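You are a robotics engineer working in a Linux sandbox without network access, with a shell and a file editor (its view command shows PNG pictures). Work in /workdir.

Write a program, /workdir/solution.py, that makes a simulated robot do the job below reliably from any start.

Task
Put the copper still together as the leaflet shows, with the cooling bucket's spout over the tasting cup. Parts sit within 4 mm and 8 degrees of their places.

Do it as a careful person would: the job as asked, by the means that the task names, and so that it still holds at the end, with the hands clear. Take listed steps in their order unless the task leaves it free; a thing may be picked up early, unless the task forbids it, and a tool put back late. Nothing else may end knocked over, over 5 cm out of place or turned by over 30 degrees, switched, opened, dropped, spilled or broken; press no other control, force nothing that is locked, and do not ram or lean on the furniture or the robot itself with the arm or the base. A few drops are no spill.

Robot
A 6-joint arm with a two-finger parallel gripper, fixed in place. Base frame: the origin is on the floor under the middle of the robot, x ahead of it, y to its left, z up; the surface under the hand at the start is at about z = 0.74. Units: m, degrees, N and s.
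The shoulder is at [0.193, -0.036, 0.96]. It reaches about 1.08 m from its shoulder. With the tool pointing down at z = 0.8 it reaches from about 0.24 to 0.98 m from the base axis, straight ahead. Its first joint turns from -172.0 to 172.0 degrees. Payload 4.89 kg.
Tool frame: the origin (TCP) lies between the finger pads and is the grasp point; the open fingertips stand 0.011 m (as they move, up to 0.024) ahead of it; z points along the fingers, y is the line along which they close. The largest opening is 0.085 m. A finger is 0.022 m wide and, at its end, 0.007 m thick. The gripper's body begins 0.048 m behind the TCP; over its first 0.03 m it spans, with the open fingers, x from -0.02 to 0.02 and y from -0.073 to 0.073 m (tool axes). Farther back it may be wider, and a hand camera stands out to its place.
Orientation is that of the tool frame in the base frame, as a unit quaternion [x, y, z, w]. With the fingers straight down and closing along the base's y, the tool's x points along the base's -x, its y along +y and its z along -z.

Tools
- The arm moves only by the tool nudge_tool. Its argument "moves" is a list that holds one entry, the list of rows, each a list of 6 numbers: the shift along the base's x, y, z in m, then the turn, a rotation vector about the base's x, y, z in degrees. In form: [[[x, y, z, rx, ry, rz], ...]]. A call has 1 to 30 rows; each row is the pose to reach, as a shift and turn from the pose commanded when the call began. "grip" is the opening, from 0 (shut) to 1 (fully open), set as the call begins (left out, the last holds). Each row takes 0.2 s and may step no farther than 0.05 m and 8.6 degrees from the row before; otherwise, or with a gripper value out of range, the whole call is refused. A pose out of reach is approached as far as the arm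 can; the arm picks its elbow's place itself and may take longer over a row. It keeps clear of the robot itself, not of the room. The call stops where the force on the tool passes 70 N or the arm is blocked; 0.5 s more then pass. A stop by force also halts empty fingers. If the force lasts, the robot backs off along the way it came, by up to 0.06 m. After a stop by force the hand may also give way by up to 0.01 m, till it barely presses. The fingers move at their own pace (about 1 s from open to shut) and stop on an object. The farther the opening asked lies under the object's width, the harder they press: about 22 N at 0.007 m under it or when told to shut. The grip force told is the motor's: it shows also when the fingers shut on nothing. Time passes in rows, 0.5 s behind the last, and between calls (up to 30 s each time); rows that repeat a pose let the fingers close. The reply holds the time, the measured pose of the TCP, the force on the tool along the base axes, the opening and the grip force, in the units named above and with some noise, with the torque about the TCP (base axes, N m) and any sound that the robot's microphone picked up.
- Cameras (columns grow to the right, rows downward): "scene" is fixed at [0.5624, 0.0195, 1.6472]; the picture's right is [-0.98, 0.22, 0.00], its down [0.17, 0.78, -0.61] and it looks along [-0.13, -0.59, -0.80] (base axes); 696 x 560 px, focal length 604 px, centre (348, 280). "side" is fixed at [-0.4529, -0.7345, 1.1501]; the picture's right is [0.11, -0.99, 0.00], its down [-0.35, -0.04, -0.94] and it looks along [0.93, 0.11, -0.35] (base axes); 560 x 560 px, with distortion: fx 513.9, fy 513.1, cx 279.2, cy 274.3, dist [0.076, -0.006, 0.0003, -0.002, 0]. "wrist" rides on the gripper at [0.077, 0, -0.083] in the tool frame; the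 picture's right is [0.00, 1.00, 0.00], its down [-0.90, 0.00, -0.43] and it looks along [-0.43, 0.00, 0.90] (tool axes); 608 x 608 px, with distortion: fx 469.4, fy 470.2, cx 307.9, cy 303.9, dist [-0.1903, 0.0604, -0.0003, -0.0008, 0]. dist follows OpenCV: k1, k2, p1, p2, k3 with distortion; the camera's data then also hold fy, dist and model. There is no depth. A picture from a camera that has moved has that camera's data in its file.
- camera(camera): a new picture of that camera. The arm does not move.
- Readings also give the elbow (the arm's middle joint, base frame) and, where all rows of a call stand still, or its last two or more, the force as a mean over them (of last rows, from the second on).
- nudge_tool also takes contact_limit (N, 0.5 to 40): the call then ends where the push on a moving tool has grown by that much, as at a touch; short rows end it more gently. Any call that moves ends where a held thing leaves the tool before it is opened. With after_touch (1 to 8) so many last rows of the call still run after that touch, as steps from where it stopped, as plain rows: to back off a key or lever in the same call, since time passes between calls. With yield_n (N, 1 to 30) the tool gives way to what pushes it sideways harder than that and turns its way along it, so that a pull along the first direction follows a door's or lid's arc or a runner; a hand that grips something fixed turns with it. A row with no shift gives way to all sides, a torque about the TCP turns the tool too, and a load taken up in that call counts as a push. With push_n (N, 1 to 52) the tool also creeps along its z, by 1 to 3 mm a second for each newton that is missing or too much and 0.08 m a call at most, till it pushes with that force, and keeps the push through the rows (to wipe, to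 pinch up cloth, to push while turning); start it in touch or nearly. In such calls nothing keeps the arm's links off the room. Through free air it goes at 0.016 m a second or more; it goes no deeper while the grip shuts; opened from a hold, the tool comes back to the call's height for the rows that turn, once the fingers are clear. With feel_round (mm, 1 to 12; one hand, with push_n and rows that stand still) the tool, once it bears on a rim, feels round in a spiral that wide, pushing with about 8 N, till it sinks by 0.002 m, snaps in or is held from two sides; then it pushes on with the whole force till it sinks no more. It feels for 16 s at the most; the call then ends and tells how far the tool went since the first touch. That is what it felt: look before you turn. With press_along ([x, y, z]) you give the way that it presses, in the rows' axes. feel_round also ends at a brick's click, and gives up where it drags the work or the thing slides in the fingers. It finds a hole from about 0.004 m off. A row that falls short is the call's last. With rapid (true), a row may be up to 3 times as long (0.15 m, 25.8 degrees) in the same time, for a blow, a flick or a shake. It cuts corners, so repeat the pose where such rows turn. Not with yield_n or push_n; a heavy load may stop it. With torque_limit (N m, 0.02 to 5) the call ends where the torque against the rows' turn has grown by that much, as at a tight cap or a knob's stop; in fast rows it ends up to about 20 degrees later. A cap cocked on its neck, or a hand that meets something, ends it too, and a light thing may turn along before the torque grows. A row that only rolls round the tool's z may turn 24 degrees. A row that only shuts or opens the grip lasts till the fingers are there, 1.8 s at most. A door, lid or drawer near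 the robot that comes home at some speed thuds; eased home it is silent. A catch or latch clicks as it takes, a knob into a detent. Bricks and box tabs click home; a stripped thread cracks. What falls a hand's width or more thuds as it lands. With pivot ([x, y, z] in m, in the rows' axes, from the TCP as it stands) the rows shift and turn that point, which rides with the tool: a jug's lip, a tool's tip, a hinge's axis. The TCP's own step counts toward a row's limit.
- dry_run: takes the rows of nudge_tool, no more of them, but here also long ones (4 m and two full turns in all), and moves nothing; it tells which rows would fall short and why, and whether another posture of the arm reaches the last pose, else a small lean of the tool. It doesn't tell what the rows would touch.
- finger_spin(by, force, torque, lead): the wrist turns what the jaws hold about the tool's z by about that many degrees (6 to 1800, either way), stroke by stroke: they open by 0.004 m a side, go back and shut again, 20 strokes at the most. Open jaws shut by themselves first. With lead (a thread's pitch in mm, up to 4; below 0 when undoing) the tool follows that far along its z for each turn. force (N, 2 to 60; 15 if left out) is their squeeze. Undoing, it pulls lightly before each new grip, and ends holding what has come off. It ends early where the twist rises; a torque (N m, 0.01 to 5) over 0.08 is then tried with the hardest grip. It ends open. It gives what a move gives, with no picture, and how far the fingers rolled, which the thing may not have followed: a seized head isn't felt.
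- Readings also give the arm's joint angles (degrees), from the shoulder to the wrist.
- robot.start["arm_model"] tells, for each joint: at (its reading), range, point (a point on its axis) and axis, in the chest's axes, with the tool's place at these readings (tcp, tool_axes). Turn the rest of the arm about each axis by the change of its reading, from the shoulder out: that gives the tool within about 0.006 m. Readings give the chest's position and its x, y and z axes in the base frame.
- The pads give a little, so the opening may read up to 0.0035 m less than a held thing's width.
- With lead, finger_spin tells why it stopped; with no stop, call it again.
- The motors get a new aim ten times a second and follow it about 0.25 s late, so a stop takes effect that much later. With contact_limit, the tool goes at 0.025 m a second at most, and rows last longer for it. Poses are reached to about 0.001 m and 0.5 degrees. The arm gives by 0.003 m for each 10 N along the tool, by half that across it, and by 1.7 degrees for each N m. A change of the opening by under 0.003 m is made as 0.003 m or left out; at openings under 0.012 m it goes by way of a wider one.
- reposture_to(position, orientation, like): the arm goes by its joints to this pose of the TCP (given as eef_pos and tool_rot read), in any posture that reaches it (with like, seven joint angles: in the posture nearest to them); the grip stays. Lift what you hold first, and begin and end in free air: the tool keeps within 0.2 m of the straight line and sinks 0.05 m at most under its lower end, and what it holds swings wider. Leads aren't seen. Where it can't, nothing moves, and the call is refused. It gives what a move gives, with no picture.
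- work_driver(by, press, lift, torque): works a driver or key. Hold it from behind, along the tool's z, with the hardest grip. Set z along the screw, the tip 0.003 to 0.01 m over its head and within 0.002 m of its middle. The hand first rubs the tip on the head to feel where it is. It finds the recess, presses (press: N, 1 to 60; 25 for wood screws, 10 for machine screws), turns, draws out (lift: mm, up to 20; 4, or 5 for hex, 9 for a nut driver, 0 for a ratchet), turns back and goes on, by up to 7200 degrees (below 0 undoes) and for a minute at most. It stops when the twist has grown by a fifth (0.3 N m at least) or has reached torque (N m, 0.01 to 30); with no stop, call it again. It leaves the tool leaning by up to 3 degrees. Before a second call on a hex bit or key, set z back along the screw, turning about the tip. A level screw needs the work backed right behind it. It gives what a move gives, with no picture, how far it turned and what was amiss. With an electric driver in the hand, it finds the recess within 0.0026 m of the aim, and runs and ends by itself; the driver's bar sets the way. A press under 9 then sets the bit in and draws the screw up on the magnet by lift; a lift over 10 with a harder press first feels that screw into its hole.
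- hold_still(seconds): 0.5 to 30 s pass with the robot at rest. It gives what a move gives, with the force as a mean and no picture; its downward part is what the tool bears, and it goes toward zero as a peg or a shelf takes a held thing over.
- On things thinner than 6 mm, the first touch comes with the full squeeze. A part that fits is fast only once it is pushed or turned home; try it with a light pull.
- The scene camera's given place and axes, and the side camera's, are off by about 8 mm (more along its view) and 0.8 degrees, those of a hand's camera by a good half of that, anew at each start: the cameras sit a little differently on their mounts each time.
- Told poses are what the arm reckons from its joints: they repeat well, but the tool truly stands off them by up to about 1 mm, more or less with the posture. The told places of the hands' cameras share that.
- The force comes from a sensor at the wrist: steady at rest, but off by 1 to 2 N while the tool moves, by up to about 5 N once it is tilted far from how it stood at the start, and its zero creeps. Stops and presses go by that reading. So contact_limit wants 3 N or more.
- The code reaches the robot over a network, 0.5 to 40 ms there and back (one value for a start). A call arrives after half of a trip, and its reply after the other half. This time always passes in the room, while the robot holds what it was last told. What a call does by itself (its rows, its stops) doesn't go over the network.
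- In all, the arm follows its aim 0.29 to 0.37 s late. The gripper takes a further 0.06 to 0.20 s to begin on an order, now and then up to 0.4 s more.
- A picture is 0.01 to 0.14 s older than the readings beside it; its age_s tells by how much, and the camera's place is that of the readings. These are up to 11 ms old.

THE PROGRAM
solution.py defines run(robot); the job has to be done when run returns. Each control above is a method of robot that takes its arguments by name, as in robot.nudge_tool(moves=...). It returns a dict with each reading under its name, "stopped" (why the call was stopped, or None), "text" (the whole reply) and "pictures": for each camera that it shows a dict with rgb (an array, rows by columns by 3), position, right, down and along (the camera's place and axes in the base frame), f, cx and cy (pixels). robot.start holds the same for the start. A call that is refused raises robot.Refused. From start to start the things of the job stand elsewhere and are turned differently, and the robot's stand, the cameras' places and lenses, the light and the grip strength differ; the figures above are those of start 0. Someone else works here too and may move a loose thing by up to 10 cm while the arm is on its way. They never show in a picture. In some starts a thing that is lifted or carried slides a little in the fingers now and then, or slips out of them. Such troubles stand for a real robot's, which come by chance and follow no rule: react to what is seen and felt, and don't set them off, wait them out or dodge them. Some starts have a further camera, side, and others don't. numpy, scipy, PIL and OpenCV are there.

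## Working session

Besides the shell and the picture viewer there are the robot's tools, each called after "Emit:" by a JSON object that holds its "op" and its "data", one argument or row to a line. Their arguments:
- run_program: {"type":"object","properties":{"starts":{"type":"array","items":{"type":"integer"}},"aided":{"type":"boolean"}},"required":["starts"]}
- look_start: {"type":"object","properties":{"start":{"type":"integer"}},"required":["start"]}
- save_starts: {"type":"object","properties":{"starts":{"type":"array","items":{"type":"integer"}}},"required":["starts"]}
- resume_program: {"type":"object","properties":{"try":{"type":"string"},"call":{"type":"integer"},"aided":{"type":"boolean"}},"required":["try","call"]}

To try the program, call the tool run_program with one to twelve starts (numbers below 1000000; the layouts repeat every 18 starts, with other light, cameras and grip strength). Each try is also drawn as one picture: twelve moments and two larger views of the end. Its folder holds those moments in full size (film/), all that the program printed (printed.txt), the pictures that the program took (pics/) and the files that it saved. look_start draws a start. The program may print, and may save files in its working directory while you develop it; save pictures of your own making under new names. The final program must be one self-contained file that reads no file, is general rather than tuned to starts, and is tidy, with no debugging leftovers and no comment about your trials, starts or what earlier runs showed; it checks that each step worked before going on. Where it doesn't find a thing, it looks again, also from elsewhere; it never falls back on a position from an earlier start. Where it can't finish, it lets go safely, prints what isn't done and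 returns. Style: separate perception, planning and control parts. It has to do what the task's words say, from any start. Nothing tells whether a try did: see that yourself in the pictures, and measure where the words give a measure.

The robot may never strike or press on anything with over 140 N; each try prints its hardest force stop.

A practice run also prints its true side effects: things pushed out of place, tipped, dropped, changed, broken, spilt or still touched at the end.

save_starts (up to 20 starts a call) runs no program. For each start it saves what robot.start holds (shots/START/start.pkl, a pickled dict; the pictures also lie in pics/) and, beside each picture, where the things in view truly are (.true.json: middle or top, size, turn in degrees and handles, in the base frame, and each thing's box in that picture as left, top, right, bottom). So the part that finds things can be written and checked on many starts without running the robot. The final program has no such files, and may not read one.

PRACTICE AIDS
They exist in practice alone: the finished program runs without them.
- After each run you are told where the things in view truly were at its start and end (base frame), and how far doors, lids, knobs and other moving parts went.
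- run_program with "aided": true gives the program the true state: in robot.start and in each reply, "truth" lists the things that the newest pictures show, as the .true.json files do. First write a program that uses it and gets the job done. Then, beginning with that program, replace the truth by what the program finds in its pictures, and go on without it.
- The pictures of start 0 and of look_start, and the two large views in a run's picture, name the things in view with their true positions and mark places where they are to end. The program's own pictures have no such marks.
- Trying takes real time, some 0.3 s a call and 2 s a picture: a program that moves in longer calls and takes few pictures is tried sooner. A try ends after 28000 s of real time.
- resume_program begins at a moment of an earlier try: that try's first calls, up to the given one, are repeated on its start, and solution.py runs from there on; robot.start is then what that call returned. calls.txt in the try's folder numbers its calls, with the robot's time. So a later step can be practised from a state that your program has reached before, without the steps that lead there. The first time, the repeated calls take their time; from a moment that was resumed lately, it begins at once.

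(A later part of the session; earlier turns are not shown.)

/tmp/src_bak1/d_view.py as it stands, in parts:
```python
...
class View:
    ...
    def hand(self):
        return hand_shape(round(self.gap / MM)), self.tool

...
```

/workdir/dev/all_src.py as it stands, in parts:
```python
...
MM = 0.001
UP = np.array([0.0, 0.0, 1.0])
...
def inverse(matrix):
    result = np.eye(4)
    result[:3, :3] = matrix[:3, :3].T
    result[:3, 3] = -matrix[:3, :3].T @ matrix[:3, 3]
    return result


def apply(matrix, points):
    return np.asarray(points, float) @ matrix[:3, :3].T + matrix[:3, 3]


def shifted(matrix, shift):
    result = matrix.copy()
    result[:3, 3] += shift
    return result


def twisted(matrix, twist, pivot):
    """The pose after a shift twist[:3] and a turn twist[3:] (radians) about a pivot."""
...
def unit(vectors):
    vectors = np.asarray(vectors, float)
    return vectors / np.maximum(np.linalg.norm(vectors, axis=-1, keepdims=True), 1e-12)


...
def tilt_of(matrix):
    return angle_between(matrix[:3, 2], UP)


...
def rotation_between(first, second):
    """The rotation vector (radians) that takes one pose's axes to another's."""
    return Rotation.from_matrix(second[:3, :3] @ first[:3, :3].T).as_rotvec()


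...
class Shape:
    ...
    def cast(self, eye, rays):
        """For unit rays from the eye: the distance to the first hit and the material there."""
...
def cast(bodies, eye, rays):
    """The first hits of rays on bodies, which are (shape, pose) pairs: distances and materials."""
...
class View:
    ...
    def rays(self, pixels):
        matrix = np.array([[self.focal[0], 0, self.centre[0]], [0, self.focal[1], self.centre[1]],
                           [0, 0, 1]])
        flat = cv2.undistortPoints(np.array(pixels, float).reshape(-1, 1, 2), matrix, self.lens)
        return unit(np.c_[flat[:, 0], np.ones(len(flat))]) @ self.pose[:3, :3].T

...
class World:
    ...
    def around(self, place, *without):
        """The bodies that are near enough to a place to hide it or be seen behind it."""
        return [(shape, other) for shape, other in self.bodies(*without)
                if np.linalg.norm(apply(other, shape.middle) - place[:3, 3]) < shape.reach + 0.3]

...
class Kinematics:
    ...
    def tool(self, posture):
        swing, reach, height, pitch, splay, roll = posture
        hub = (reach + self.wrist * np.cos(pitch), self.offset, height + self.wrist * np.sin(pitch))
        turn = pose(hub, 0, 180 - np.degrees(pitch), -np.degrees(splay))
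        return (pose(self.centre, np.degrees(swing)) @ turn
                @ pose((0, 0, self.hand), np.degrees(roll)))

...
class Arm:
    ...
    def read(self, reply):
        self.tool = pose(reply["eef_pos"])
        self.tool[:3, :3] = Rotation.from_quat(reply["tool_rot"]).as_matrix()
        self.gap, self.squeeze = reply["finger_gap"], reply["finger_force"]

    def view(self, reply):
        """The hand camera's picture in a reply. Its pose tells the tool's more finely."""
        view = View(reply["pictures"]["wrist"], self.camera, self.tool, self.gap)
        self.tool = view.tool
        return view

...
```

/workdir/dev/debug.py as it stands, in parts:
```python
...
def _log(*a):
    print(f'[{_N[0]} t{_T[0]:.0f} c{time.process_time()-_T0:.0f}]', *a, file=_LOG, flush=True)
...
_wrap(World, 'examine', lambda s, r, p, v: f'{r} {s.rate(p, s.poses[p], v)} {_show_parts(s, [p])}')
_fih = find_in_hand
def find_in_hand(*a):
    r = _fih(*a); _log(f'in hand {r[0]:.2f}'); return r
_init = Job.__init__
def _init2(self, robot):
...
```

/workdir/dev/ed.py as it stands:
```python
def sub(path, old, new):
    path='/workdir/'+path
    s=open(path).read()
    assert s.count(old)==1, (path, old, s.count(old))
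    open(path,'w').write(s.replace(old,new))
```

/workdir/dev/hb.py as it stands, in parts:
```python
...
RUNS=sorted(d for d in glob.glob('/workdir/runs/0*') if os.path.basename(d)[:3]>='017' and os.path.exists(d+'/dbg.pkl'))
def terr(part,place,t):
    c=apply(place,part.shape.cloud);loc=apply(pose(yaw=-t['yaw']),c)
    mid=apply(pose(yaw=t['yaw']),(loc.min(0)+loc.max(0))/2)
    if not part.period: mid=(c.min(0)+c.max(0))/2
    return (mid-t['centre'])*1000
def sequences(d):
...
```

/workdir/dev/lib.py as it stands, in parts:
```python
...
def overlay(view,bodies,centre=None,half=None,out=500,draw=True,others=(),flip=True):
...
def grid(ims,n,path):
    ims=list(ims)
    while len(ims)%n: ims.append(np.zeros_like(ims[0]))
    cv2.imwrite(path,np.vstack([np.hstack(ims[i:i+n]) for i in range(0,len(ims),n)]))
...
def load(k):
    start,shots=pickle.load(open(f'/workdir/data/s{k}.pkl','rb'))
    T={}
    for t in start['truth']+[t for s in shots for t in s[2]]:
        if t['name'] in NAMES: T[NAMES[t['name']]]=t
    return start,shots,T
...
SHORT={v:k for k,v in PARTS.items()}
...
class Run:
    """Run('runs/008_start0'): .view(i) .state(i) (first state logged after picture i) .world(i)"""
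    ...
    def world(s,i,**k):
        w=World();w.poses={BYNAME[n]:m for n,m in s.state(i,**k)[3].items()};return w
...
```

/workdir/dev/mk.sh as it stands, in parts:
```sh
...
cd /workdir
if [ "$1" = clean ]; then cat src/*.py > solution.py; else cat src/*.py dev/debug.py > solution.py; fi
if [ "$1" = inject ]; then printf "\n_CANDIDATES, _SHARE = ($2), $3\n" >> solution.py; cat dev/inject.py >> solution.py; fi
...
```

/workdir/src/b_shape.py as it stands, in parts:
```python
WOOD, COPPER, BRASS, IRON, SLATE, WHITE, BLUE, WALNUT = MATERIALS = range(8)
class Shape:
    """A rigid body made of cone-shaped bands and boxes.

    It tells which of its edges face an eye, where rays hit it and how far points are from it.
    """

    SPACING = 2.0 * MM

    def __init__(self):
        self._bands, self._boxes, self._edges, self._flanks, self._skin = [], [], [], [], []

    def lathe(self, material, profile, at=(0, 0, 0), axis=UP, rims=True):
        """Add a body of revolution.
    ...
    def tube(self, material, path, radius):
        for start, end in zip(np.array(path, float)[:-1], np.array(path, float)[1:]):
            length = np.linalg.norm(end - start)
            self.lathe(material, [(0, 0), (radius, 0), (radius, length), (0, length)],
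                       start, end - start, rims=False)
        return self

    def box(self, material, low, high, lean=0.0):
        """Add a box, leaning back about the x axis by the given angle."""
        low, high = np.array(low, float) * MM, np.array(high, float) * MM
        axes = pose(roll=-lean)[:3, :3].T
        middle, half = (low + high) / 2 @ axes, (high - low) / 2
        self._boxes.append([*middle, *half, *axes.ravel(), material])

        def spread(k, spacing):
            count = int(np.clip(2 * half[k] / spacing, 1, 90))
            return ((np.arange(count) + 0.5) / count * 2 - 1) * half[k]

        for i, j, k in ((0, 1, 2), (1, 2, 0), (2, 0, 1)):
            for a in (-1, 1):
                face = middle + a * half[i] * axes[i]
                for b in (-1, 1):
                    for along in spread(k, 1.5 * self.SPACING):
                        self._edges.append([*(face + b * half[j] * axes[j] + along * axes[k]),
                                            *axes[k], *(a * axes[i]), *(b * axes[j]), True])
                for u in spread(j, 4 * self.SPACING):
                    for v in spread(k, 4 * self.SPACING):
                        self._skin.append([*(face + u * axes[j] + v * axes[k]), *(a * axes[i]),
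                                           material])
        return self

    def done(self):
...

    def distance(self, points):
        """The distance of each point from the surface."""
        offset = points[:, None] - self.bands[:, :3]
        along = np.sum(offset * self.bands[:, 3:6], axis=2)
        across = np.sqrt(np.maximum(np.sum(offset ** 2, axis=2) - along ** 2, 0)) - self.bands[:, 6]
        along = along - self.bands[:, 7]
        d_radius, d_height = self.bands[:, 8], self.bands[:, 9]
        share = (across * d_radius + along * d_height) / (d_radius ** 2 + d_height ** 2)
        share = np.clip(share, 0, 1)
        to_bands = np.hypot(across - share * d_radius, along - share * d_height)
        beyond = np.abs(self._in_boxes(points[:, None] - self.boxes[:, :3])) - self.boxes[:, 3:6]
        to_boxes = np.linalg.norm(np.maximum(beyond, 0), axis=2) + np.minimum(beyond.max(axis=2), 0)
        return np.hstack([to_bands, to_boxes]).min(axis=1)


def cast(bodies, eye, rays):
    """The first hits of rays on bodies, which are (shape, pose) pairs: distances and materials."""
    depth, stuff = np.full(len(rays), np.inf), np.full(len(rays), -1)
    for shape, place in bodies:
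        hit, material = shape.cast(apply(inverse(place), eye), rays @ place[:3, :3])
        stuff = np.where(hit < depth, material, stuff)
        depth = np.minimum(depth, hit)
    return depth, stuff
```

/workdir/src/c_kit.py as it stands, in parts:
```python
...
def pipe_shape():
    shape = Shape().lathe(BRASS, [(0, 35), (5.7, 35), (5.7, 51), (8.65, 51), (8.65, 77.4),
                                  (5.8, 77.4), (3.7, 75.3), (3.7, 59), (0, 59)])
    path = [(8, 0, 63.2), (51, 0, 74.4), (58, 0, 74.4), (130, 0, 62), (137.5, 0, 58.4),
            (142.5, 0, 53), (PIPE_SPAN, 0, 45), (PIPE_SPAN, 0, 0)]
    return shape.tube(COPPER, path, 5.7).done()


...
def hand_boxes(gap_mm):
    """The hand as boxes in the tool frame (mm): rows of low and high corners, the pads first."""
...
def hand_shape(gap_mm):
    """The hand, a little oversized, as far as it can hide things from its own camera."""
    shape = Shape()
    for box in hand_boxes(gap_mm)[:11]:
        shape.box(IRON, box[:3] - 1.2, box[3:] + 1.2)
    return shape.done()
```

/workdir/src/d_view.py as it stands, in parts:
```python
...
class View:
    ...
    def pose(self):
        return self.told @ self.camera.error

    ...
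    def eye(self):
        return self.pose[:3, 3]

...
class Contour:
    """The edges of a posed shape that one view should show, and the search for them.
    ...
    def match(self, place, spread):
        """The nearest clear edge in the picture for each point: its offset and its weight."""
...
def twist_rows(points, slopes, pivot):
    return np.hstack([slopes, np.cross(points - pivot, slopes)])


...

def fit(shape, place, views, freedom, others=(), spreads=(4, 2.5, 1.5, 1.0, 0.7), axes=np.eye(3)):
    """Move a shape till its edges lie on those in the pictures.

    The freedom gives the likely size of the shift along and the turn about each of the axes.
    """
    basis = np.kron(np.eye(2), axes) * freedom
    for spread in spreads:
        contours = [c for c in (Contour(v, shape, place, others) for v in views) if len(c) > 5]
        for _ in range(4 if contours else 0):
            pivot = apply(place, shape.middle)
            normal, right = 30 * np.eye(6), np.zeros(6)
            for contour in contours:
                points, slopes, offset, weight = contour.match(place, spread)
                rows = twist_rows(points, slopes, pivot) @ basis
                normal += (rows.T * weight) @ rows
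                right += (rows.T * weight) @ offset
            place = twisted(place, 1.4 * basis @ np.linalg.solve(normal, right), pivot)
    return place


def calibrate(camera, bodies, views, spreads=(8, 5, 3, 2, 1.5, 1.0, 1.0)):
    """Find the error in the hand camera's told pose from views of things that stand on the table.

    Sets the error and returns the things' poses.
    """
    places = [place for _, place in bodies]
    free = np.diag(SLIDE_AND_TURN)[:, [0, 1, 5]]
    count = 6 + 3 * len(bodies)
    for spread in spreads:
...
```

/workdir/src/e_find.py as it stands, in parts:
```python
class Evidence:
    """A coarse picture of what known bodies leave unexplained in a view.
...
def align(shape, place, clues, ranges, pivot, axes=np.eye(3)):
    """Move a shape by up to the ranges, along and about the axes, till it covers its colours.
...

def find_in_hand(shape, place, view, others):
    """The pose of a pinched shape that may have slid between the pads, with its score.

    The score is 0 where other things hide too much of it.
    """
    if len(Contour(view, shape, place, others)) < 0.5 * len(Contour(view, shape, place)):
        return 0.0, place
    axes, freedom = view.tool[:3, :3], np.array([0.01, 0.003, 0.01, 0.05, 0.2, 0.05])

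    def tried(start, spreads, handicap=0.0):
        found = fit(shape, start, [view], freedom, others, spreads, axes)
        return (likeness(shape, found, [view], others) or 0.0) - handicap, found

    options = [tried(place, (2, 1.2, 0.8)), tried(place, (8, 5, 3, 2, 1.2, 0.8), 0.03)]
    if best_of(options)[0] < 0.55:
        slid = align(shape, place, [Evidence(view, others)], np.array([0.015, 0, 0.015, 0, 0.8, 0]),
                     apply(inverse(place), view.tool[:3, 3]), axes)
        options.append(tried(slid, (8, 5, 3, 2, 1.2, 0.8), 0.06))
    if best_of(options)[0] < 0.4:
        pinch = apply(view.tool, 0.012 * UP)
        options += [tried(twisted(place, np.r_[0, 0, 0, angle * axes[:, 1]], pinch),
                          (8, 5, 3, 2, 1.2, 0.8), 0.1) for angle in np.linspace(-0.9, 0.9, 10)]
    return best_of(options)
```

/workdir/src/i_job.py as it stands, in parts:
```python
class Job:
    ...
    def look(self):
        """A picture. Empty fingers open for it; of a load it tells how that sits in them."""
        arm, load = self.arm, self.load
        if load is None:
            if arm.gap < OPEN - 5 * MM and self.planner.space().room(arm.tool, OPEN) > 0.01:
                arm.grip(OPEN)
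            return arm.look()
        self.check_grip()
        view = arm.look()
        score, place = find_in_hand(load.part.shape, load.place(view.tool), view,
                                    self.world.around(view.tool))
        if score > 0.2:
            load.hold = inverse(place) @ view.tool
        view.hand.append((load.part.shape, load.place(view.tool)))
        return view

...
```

View /workdir/dev/o.png

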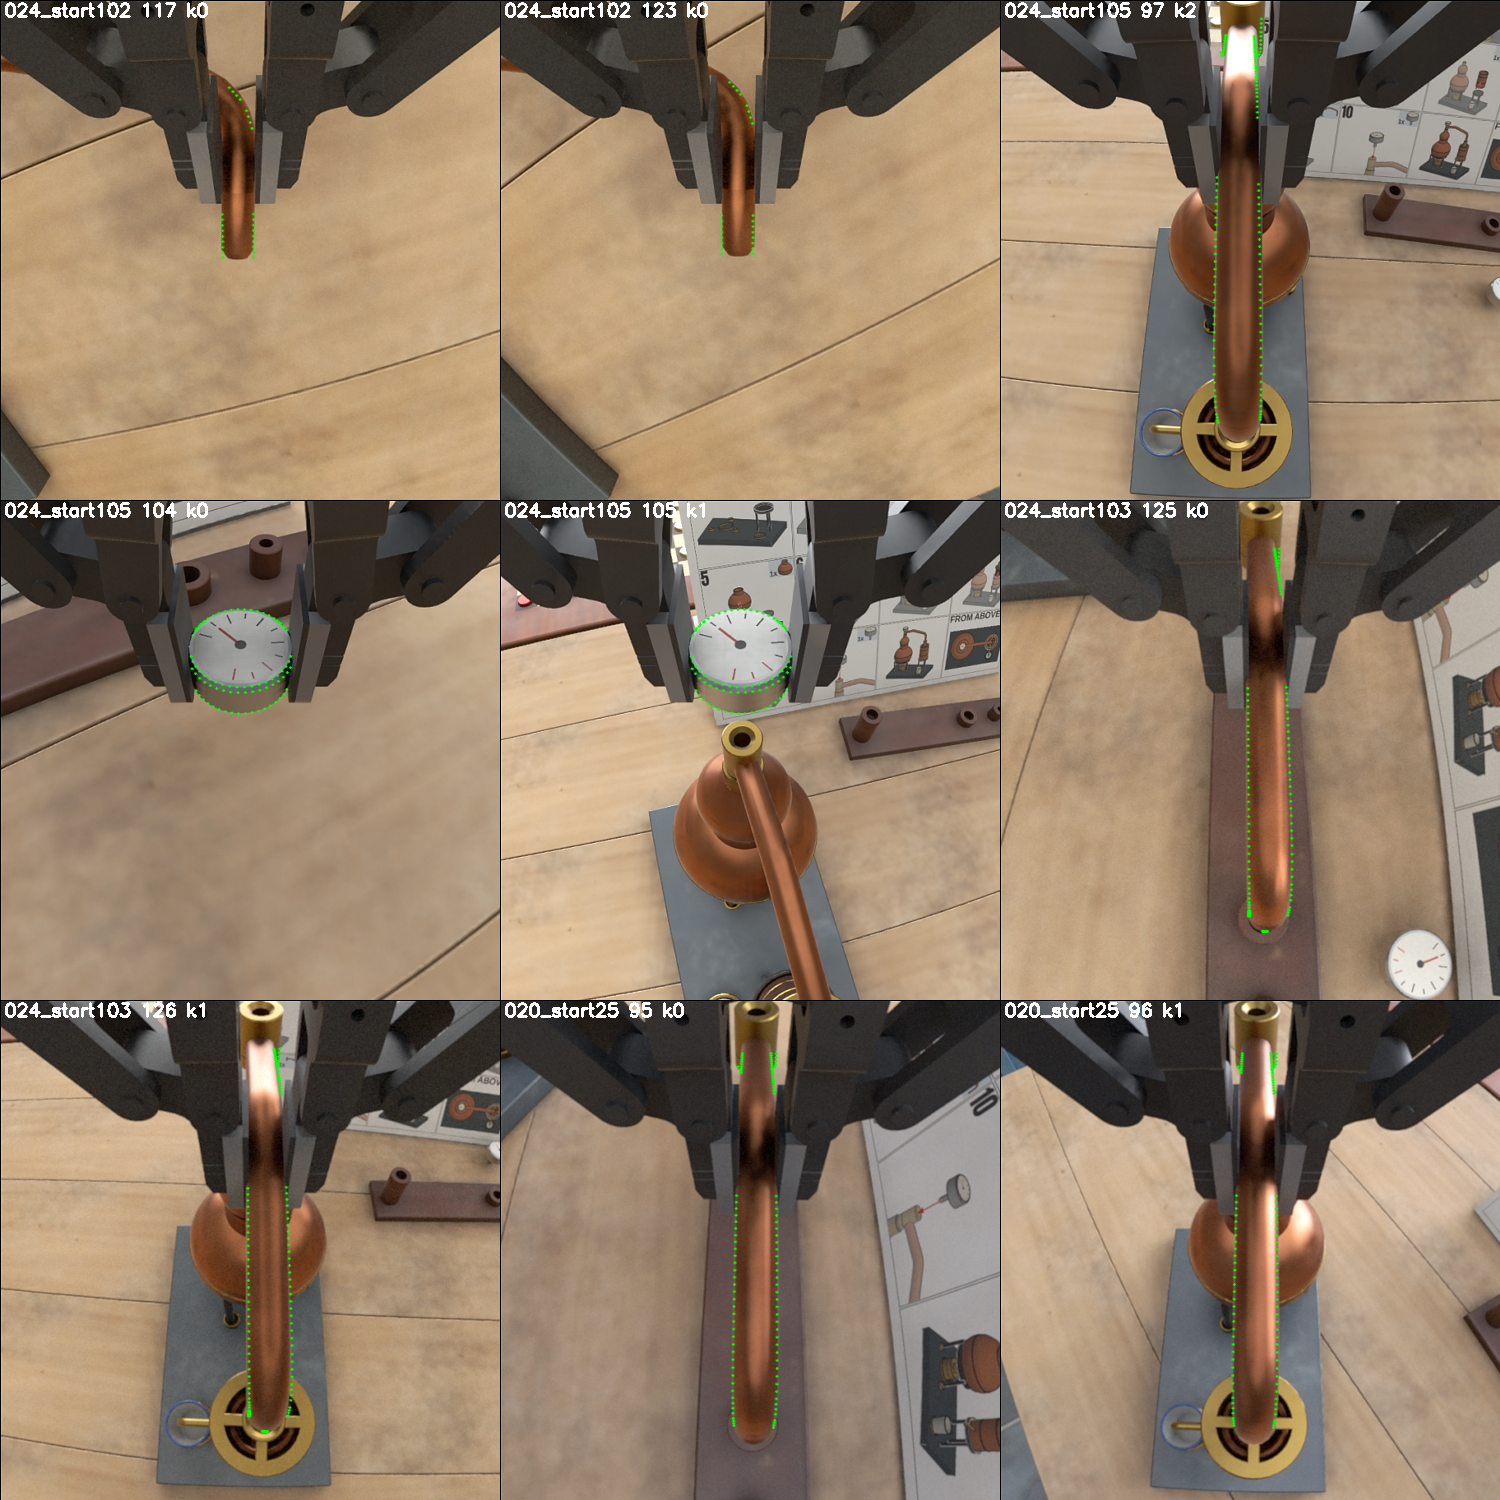

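```bash
cd /workdir && cat > dev/hb4.py <<'E'
exec(open('/workdir/dev/hb.py').read())
out=[]
for d in RUNS:
    for part,h,e0,S in sequences(d):
        prev=None
        for k,(i,v,oth,t,hlog) in enumerate(S):
            if t is None: continue
            place=v.tool@inverse(h)
            e=-(terr(part,place,t)-e0)   # true - predicted from grasp
            et=v.tool[:3,:3].T@e
            g=v.tool[:3,:3].T@(-UP)
            out.append((os.path.basename(d),SHORT[part],i,k,et,g,t['tilt'],tilt_of(place),None if prev is None else et-prev))
            prev=et
pickle.dump(out,open('/workdir/data/hb4.pkl','wb'))
E
python3 dev/hb4.py; python3 - <<'E'
import pickle,numpy as np
o=pickle.load(open('/workdir/data/hb4.pkl','rb'))
np.set_printoptions(precision=1,suppress=True)
for p in 'burner cup wick trivet boiler dome bucket coil pipe thermometer'.split():
    A=np.array([x[4] for x in o if x[1]==p and x[3]==0 and x[7]<5]);T=[x[6] for x in o if x[1]==p and x[3]==0 and x[7]<5]
    print(p,len(A),'median',np.median(A,0),'mad',1.5*np.median(np.abs(A-np.median(A,0)),0),'tilt',np.percentile(T,[50,90,100]))
for x in o:
    d=x[4] if x[8] is None else x[8]
    if np.linalg.norm(d)>2.8 and x[7]<10 and x[3]<4: print(x[0],x[1],x[2],x[3],d,'g',x[5],'t',x[6],round(x[7]))
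E
```

```text
burner 51 median [-0.   0.2 -0.1] mad [0.5 0.7 0.4] tilt [0. 0. 0.]
cup 45 median [-0.1 -0.  -0.1] mad [0.4 0.5 0.5] tilt [0. 0. 0.]
wick 60 median [ 0.1  0.2 -0.6] mad [0.6 0.6 0.6] tilt [0.  1.1 2. ]
trivet 45 median [0.  0.5 0.3] mad [1.1 1.3 0.5] tilt [0. 1. 4.]
boiler 45 median [0.  0.2 0. ] mad [0.4 0.7 0.5] tilt [0. 0. 0.]
dome 43 median [ 0.3  0.4 -0.1] mad [0.5 0.5 0.3] tilt [0. 0. 1.]
bucket 44 median [-0.   0.1 -0.4] mad [0.4 0.6 0.5] tilt [0. 0. 0.]
coil 44 median [-0.1  0.1 -0.6] mad [0.5 0.4 0.4] tilt [0. 1. 1.]
pipe 41 median [-0.   0.1 -0.3] mad [0.5 0.8 0.4] tilt [1. 1. 3.]
thermometer 42 median [ 0.  0. -0.] mad [0.4 0.4 0.3] tilt [0. 2. 2.]
017_start10 trivet 66 0 [ 0.2 -0.4 11.2] g [ 0. -0.  1.] t 2 0
017_start8 trivet 55 1 [-0.2 -0.4  7.3] g [-0.  0.  1.] t 1 0
017_start8 bucket 81 0 [ 1.6 -0.1  3.5] g [0.3 0.  0.9] t 0 0
017_start8 bucket 82 1 [ 1.4 -0.   4.1] g [ 0.3 -0.   0.9] t 1 1
018_start12 coil 136 1 [-1.6 -0.7 -2.4] g [0.9 0.  0.5] t 1 1
018_start13 cup 61 1 [-2.2  3.2  0.3] g [ 0.8 -0.   0.6] t 2 3
018_start13 bucket 138 1 [-2.9 -2.4 -6.1] g [ 0.6 -0.   0.8] t 0 0
018_start14 dome 93 1 [ 0.3 -3.5  1.1] g [ 0.8 -0.   0.6] t 2 0
018_start14 coil 124 1 [ 0.2 -2.3 -1.8] g [0.6 0.  0.8] t 0 0
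018_start14 pipe 152 1 [-4.2  0.2  0.3] g [ 0.6 -0.   0.8] t 3 0
019_start18 coil 128 1 [6.7 2.5 3.2] g [-0.9 -0.   0.5] t 19 0
019_start18 coil 129 2 [1.1 0.1 2.8] g [-0.9  0.   0.4] t 26 7
019_start19 trivet 47 0 [-0.9  2.6  0.7] g [0. 0. 1.] t 0 0
019_start20 trivet 138 0 [-0.2  3.   0.5] g [ 0. -0.  1.] t 0 0
019_start22 bucket 112 1 [-11.8  16.7   0.2] g [-0. -0.  1.] t 0 0
020_start23 burner 24 0 [ 2.5  0.6 -3.4] g [-0. -0.  1.] t 0 0
020_start23 cup 33 0 [ 1.6 -0.2 -3.4] g [-0. -0.  1.] t 0 0
020_start23 wick 42 0 [ 2.   1.1 -3.3] g [0. 0. 1.] t 2 0
020_start23 wick 48 0 [ 1.   0.8 -4.1] g [-0. -0.  1.] t 2 1
020_start23 wick 54 0 [ 1.7  0.6 -3.9] g [-0. -0.  1.] t 0 1
020_start23 wick 60 0 [ 1.5  1.6 -3.8] g [-0. -0.  1.] t 0 1
020_start23 wick 66 0 [ 2.   0.5 -3.7] g [-0. -0.  1.] t 1 1
020_start23 wick 72 0 [ 1.2  0.7 -3.7] g [-0. -0.  1.] t 0 1
020_start23 wick 78 0 [ 0.5  0.1 -4.2] g [-0. -0.  1.] t 1 1
020_start23 wick 84 0 [ 1.6  0.5 -4.1] g [-0. -0.  1.] t 0 1
020_start23 wick 90 0 [ 1.5  1.4 -3.2] g [-0. -0.  1.] t 2 1
020_start23 wick 96 0 [ 1.9  1.2 -3.5] g [-0. -0.  1.] t 0 1
020_start23 wick 102 0 [ 1.3 -0.2 -2.9] g [-0. -0.  1.] t 1 1
020_start23 wick 108 0 [ 0.9 -0.2 -2.9] g [-0. -0.  1.] t 0 1
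020_start23 wick 114 0 [ 1.9  0.5 -3.3] g [-0. -0.  1.] t 2 1
020_start23 wick 120 0 [ 1.7  0.8 -4. ] g [-0. -0.  1.] t 1 1
020_start23 wick 126 0 [ 1.9  0.8 -4.1] g [-0. -0.  1.] t 2 1
020_start25 pipe 97 2 [-0.7 -1.1  3.3] g [-0.1  0.   1. ] t 6 6
020_start28 cup 33 1 [-1.   1.7 -2.4] g [-0. -0.  1.] t 2 1
020_start28 coil 93 1 [ 0.2 -0.9  5.9] g [0. 0. 1.] t 1 2
020_start29 trivet 52 1 [ 0.7 -0.8  4.1] g [-0. -0.  1.] t 0 1
023_start30 coil 88 1 [ 0.3 -0.1  6. ] g [0. 0. 1.] t 1 2
023_start30 pipe 97 1 [-1.   1.5  5.4] g [-0.  0.  1.] t 3 1
023_start35 trivet 47 0 [-0.7  3.2 25.2] g [-0. -0.  1.] t 4 0
023_start35 bucket 75 1 [ 2.3 -1.7  0.5] g [ 0. -0.  1.] t 0 0
023_start35 pipe 92 0 [-0.8  0.1 15.8] g [-0. -0.  1.] t 1 0
023_start35 pipe 93 1 [-0.4  0.9  4.4] g [-0.2 -0.   1. ] t 9 9
023_start35 pipe 95 3 [ 0.8 -0.  -2.8] g [ 0. -0.  1.] t 1 2
024_start100 pipe 96 1 [-2.8 -0.7 -0.6] g [-0. -0.  1.] t 0 1
024_start102 dome 76 1 [-3.3 -0.6 -1.2] g [-0.6 -0.   0.8] t 0 1
024_start102 pipe 102 0 [ 1.2  0.9 16.5] g [-0. -0.  1.] t 3 0
024_start102 pipe 124 1 [-2.9 -0.9 -0.4] g [0.8 0.  0.6] t 1 0
024_start102 pipe 141 1 [-2.  -2.6 -0.7] g [0.  0.9 0.5] t 3 4
024_start105 thermometer 119 1 [ 0.8  2.8 -6.2] g [0.5 0.  0.9] t 0 0
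024_start106 bucket 87 1 [ 6.6  2.  -3.6] g [-0.9 -0.   0.3] t 0 0
024_start106 bucket 96 1 [27.2 32.5  0.5] g [-0. -0.  1.] t 1 1
024_start108 trivet 79 1 [ 4.2  4.  -8. ] g [-0.9  0.   0.5] t 1 1
```

```bash
cd /workdir && cp -r src /tmp/src_bak4 && cat > dev/hb5.py <<'E'
exec(open('/workdir/dev/hb.py').read())
ims=[]
for run,idx in (('024_start103',(125,20,40)),('020_start25',(95,22,30)),('020_start23',(20,24,42))):
    R=Run('/workdir/runs/'+run)
    for i in idx:
        v=R.view(i);px=np.dstack(np.meshgrid(np.arange(608),np.arange(608)))
        d=v.cast(v.hand,v.rays(px[::2,::2]))[0].reshape(304,304)
        m=cv2.resize(np.isfinite(d).astype(np.uint8),(608,608),interpolation=cv2.INTER_NEAREST)
        im=(255*(v.rgb[:,:,::-1]/255.)**0.6).astype(np.uint8).copy()
        im[(cv2.dilate(m,np.ones((3,3)))-m)>0]=(0,255,0)
        ims.append(np.ascontiguousarray(im[::-1,::-1][:330]))
grid(ims,3,'/workdir/dev/o.png')
E
python3 dev/hb5.py
```

```text
(no output)
```

View /workdir/dev/o.png

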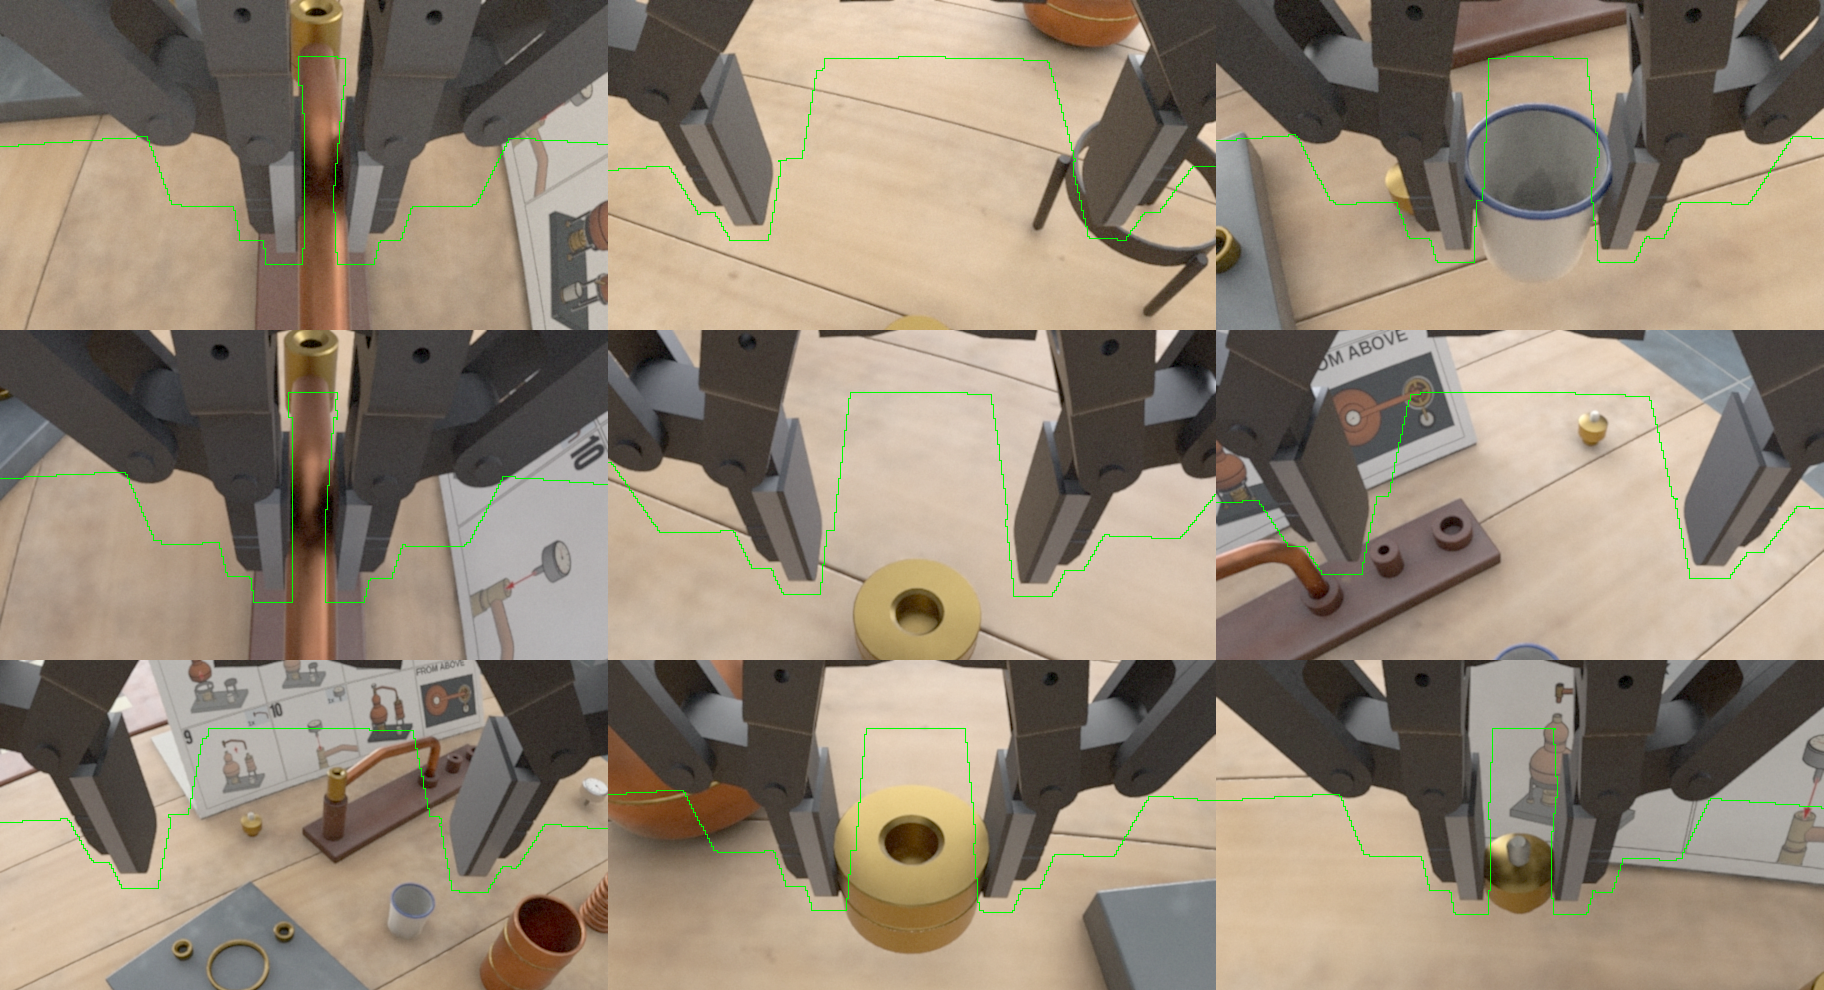

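```bash
cd /workdir && grep -n "\.distance(" src/*.py | grep -v "self.distance\|space.distance" ; python3 - <<'E'
exec(open('/workdir/dev/ed.py').read())
sub('src/c_kit.py','''    for box in hand_boxes(gap_mm)[:11]:
        shape.box(IRON, box[:3] - 1.2, box[3:] + 1.2)
    return shape.done()''','''    for box in hand_boxes(gap_mm)[:10]:
        shape.box(IRON, box[:3] - 1.2, box[3:] + 1.2)
    return shape.box(IRON, (-21, -41, -81), (21, 41, -53.5)).done()''')
s=open('src/b_shape.py').read()
a=s.index('    def distance(self, points):');b=s.index('def cast(bodies')
s=s[:a].rstrip()+'\n\n\n'+s[b:]
s=s.replace("It tells which of its edges face an eye, where rays hit it and how far points are from it.","It tells which of its edges face an eye and where rays hit it.")
s=s.replace('''    def box(self, material, low''','''    def ball(self, material, at, radius, axis):
        angles = np.radians(range(0, 181, 30))
        return self.lathe(material, 1.02 * radius * np.c_[np.sin(angles), -np.cos(angles)], at, axis,
                          rims=False)

    def box(self, material, low''')
open('src/b_shape.py','w').write(s)
sub('src/c_kit.py','''    return shape.tube(COPPER, path, 5.7).done()''','''    for bend in path[3:7]:
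        shape.ball(COPPER, bend, 5.7, (0, 1, 0))
    return shape.tube(COPPER, path, 5.7).done()''')
E
cat > dev/hb6.py <<'E'
exec(open('/workdir/dev/hb.py').read())
ims=[]
for run,idx in (('024_start102',(102,)),('024_start105',(95,97)),('024_start103',(125,126)),('020_start25',(95,96,97))):
    d=glob.glob('/workdir/runs/'+run)[0]
    for part,h,e0,S in sequences(d):
        for k,(i,v,oth,t,hlog) in enumerate(S):
            if i in idx:
                im=overlay(v,[(part.shape,v.tool@inverse(h))],(304,304),304,out=1216)[:1120,480:720].copy();cv2.putText(im,f'{run[9:]} {i} k{k}',(4,16),0,0.6,(255,255,255),2);ims.append(im)
grid(ims,len(ims),'/workdir/dev/o.png')
E
python3 dev/hb6.py
```

```text
(no output)
```

View /workdir/dev/o.png

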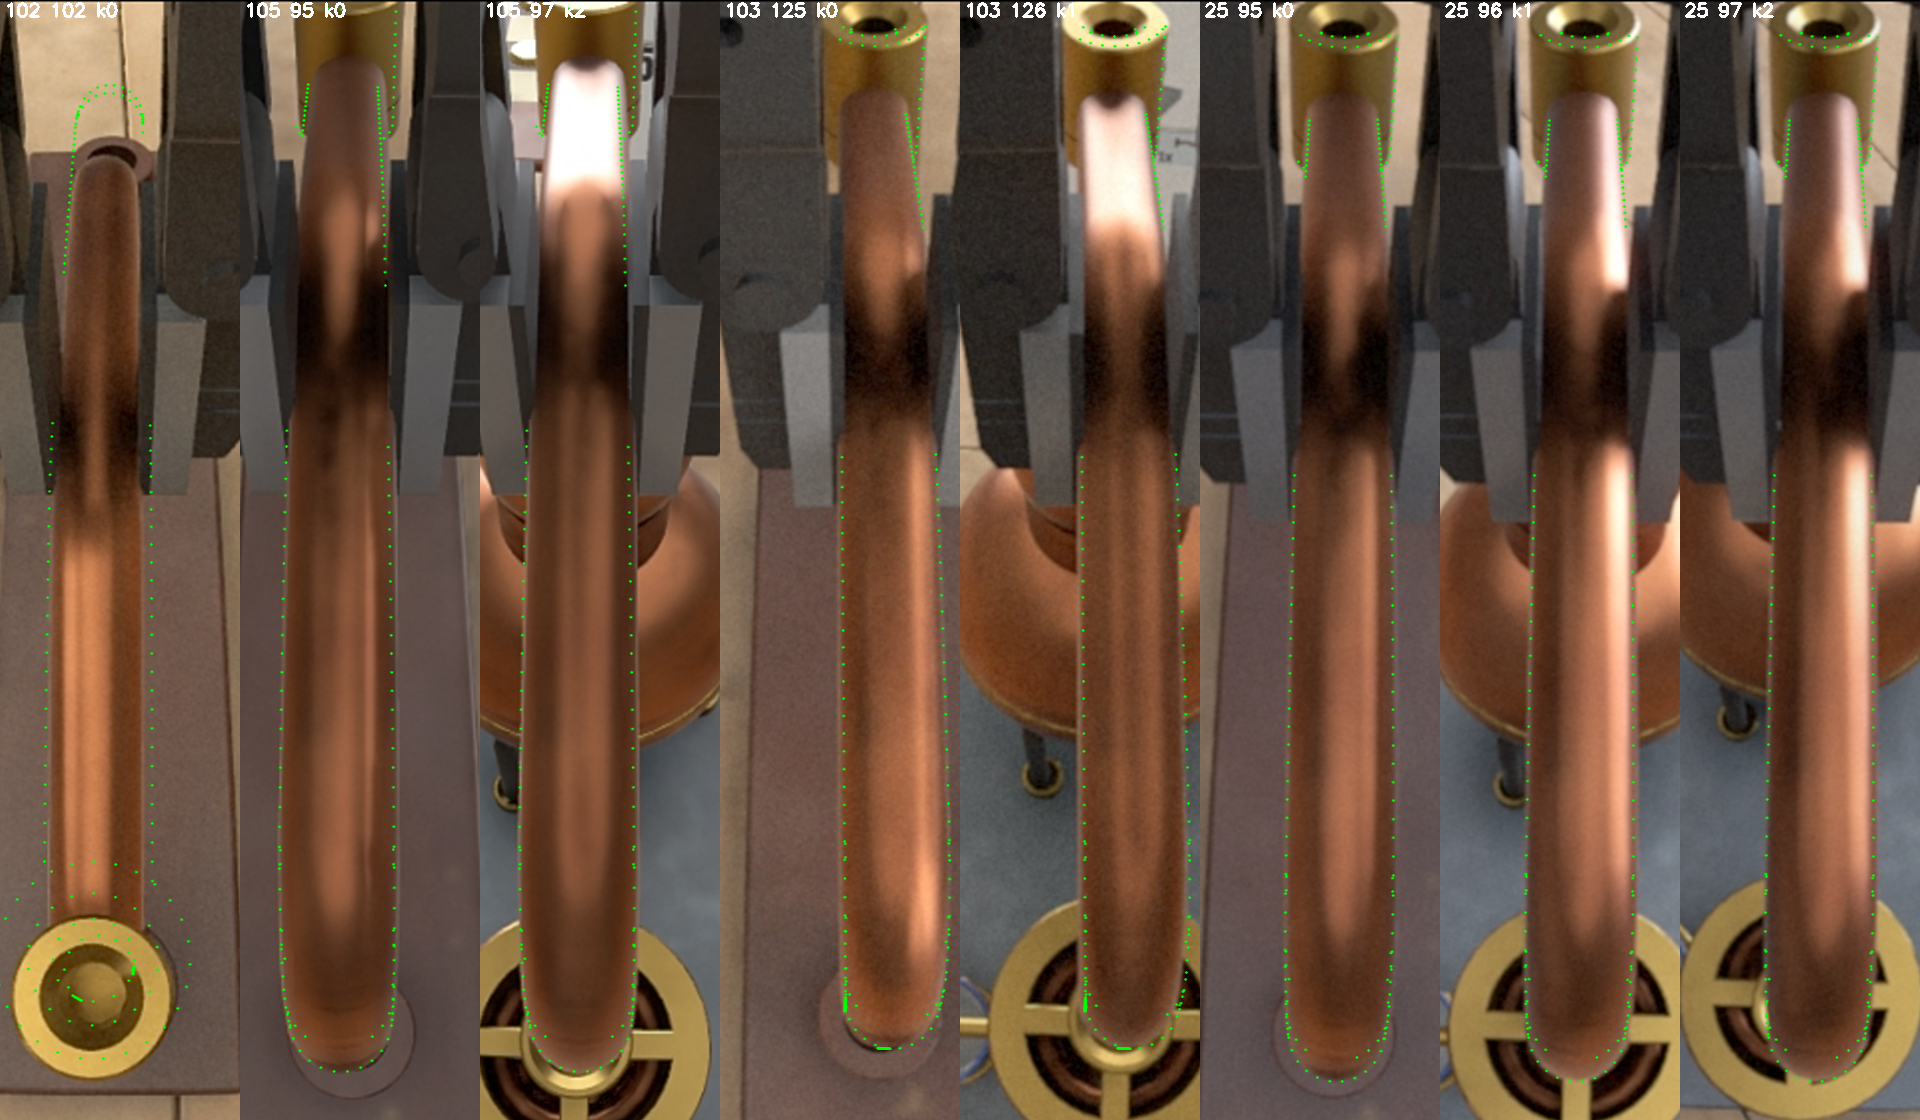

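```bash
cd /workdir && python3 - <<'E'
exec(open('/workdir/dev/ed.py').read())
s=open('src/d_view.py').read()
a=s.index('def fit(shape');b=s.index('def calibrate(')
s=s[:a]+'''def fit(shape, place, views, freedom, others=(), spreads=(4, 2.5, 1.5, 1.0, 0.7), frame=None,
        tether=0.0):
    """Move a shape till its edges lie on those in the pictures.

    The freedom gives the likely size of the shift along and the turn about each axis of a frame,
    by default the room's axes at the shape's middle. A tether keeps the shape near its first pose
    in the ways that the pictures tell little about.
    """
    first, frame = place, pose(apply(place, shape.middle)) if frame is None else frame
    basis, centre = np.kron(np.eye(2), frame[:3, :3]) * freedom, apply(inverse(place), frame[:3, 3])
    for spread in spreads:
        contours = [c for c in (Contour(v, shape, place, others) for v in views) if len(c) > 5]
        for _ in range(4 if contours else 0):
            pivot = apply(place, centre)
            drift = np.linalg.pinv(basis) @ np.r_[pivot - frame[:3, 3], rotation_between(first, place)]
            normal, right = 30 * np.eye(6), np.zeros(6)
            for contour in contours:
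                points, slopes, offset, weight = contour.match(place, spread)
                rows = twist_rows(points, slopes, pivot) @ basis
                normal += (rows.T * weight) @ rows + tether * weight.sum() * np.eye(6)
                right += (rows.T * weight) @ offset - tether * weight.sum() * drift
            place = twisted(place, 1.4 * basis @ np.linalg.solve(normal, right), pivot)
    return place


'''+s[b:]
open('src/d_view.py','w').write(s)
s=open('src/e_find.py').read()
a=s.index('def find_in_hand(')
s=s[:a]+'''def find_in_hand(shape, place, view, others):
    """The pose of a pinched shape, which may have slid down between the pads or swung about them.

    The farther another pose is from the known one, the better the edges have to bear it out.
    """
    if len(Contour(view, shape, place, others)) < 0.5 * len(Contour(view, shape, place)):
        return place
    closing, pinch = view.tool[:3, 1], pose(apply(view.tool, 0.012 * UP))
    across = unit(np.cross(closing, 0.05 * view.tool[:3, 2] - UP))
    down = np.cross(across, closing)
    pinch[:3, :3] = np.c_[across, closing, down]

    def rated(found, handicap):
        contour = Contour(view, shape, found, others)
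        weights = contour.match(found, 1.0)[3] if len(contour) else np.zeros(0)
        return (weights.sum() + 4) / (len(weights) + 10) - handicap, found

    def slid(start, spreads):
        freedom = np.array([0.002, 0.006, 0.016, 0.08, 0.16, 0.14])
        return fit(shape, start, [view], freedom, others, spreads, pinch, tether=1.6)

    def swung(start):
        freedom = np.array([0.01, 0.003, 0.01, 0.05, 0.2, 0.05])
        return fit(shape, start, [view], freedom, others, wide, pinch)

    narrow, wide = (3, 2, 1.2, 0.8), (8, 5, 3, 2, 1.2, 0.8)
    options = [rated(place, 0.0), rated(slid(place, narrow), 0.02), rated(slid(place, wide), 0.04)]
    if best_of(options)[0] < 0.55:
        options += [rated(slid(shifted(place, drop * MM * down), wide), 0.06) for drop in (7, 14, 22)]
        options.append(rated(swung(place), 0.1))
    if best_of(options)[0] < 0.48:
        start = align(shape, place, [Evidence(view, others)], np.array([0.015, 0, 0.02, 0, 0.8, 0]),
                      apply(inverse(place), pinch[:3, 3]), pinch[:3, :3])
        starts = [twisted(place, np.r_[0, 0, 0, angle * closing], pinch[:3, 3])
                  for angle in np.linspace(-0.9, 0.9, 10)]
        options += [rated(swung(start), 0.12) for start in (start, *starts)]
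    return best_of(options)[1]
'''
open('src/e_find.py','w').write(s)
sub('src/i_job.py','''        score, place = find_in_hand(load.part.shape, load.place(view.tool), view,
                                    self.world.around(view.tool))
        if score > 0.2:
            load.hold = inverse(place) @ view.tool
        view.hand.append((load.part.shape, load.place(view.tool)))''','''        place = find_in_hand(load.part.shape, load.place(view.tool), view,
                             self.world.around(view.tool))
        load.hold = inverse(place) @ view.tool
        view.hand.append((load.part.shape, place))''')
sub('dev/debug.py','''_fih = find_in_hand
def find_in_hand(*a):
    r = _fih(*a); _log(f'in hand {r[0]:.2f}'); return r
''','')
E
cat > dev/hb7.py <<'E'
# chain replay of find_in_hand
exec(open('/workdir/dev/hb.py').read())
_bo=best_of;LAST=[]
def best_of(o):
    o=list(o);LAST[:]=o;return _bo(o)
rows=[]
for d in RUNS[int(sys.argv[1])::2]:
    if d.endswith('020_start23'): continue
    for part,h,e0,S in sequences(d):
        sh=part.shape
        for k,(i,v,oth,t,hlog) in enumerate(S):
            LAST[:]=[];t0=time.time();before=v.tool@inverse(h)
            place=find_in_hand(sh,before,v,oth);h=inverse(place)@v.tool;t0=time.time()-t0
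            if t is None: continue
            E=lambda o:np.linalg.norm(terr(part,o,t)-e0)+0.5*max(abs(tilt_of(o)-t['tilt'])-1,0)
            old=v.tool@inverse(hlog)
            rows.append(dict(run=os.path.basename(d),part=SHORT[part],i=i,k=k,tilt=t['tilt'],mytilt=tilt_of(place),E=E(place),old=E(old),e=terr(part,place,t)-e0,eold=terr(part,old,t)-e0,opts=[(round(float(g),2),round(float(E(o)),1)) for g,o in LAST],time=t0))
    pickle.dump(rows,open(f'/workdir/data/hb7_{sys.argv[1]}.pkl','wb'))
E
cat > dev/hb8.py <<'E'
import pickle,numpy as np,sys
np.set_printoptions(precision=1,suppress=True)
rows=pickle.load(open('/workdir/data/hb7_0.pkl','rb'))+pickle.load(open('/workdir/data/hb7_1.pkl','rb'))
print(len(rows),'time',np.mean([r['time'] for r in rows]))
for p in 'burner cup wick trivet boiler dome bucket coil pipe thermometer'.split():
    R=[r for r in rows if r['part']==p and r['tilt']<10]
    f=lambda k:np.percentile([np.linalg.norm(r[k][:2]) for r in R],[50,90,98])
    print(f'{p:12}',len(R),'xy new',f('e'),'old',f('eold'),' E new',np.percentile([r['E'] for r in R],[50,90,98]),'old',np.percentile([r['old'] for r in R],[50,90,98]))
last=None
for r in rows:
    if r['E']>float(sys.argv[1]) and (r['E']>r['old']+1 or r['opts'] and r['E']>min(o[1] for o in r['opts'])+2):
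        key=(r['run'],r['part'])
        if key!=last:
            b=int(np.argmax([o[0] for o in r['opts']])) if r['opts'] else -1
            print(r['run'],r['part'],r['i'],'k',r['k'],'t',r['tilt'],round(r['mytilt']),f"E{r['E']:.1f} old{r['old']:.1f}",r['e'],b,r['opts'][:8])
        last=key
E
(python3 dev/hb7.py 0 & python3 dev/hb7.py 1; wait); python3 dev/hb8.py 3
```

```text
2289 time 0.12455562568221253
burner       289 xy new [0.6 1.2 1.5] old [0.7 1.4 2. ]  E new [0.8 1.7 2.1] old [0.9 1.7 2.7]
cup          224 xy new [0.8 1.7 2.6] old [1.  1.7 2.6]  E new [1.  1.9 2.6] old [1.2 2.4 3.3]
wick         222 xy new [0.6 1.  1.2] old [0.6 1.1 1.6]  E new [0.9 1.4 1.6] old [0.8 1.4 1.8]
trivet       221 xy new [0.7 1.3 1.7] old [0.7 1.4 1.7]  E new [0.8 1.4 1.9] old [0.9 1.5 1.9]
boiler       217 xy new [0.6 1.  1.9] old [0.6 1.1 1.9]  E new [0.7 1.1 1.9] old [0.7 1.2 1.9]
dome         211 xy new [0.6 1.  3.4] old [0.7 1.3 3.3]  E new [0.8 1.2 3.9] old [1.  1.6 3.7]
bucket       213 xy new [ 0.8  1.7 21.1] old [ 0.8  1.8 21.9]  E new [ 1.2  2.  21.2] old [ 1.1  2.4 21.9]
coil         209 xy new [0.9 1.8 2.9] old [0.9 1.9 2.8]  E new [1.5 2.3 3.3] old [1.6 2.4 3.4]
pipe         223 xy new [1.2 2.1 5.6] old [1.5 2.8 5.7]  E new [1.6 2.7 6.5] old [2.2 4.7 9. ]
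thermometer  207 xy new [0.6 1.1 1.5] old [0.7 1.2 9.7]  E new [0.7 1.2 1.5] old [ 0.9  1.7 11. ]
018_start14 pipe 151 k 0 t 91 87 E7.3 old4.0 [-0.9  0.1 -5.7] 1 [(0.24, 4.0), (0.54, 7.0), (0.52, 7.0), (0.54, 7.3), (0.53, 9.4), (0.5, 13.4), (0.5, 7.5)]
019_start18 trivet 51 k 3 t 1 1 E3.1 old1.5 [-1.7 -2.  -1.7] 1 [(0.27, 0.7), (0.52, 3.1), (0.49, 3.1), (0.47, 3.4), (0.29, 18.0), (0.27, 20.7), (0.5, 1.5)]
024_start102 pipe 117 k 0 t 91 90 E5.4 old41.3 [-0.6  1.3  5. ] 1 [(0.46, 3.0), (0.56, 5.4), (0.53, 5.2)]
024_start104 pipe 96 k 1 t 1 3 E3.2 old1.2 [-1.7 -0.   2.4] 1 [(0.63, 1.1), (0.64, 3.2), (0.62, 3.2)]
```

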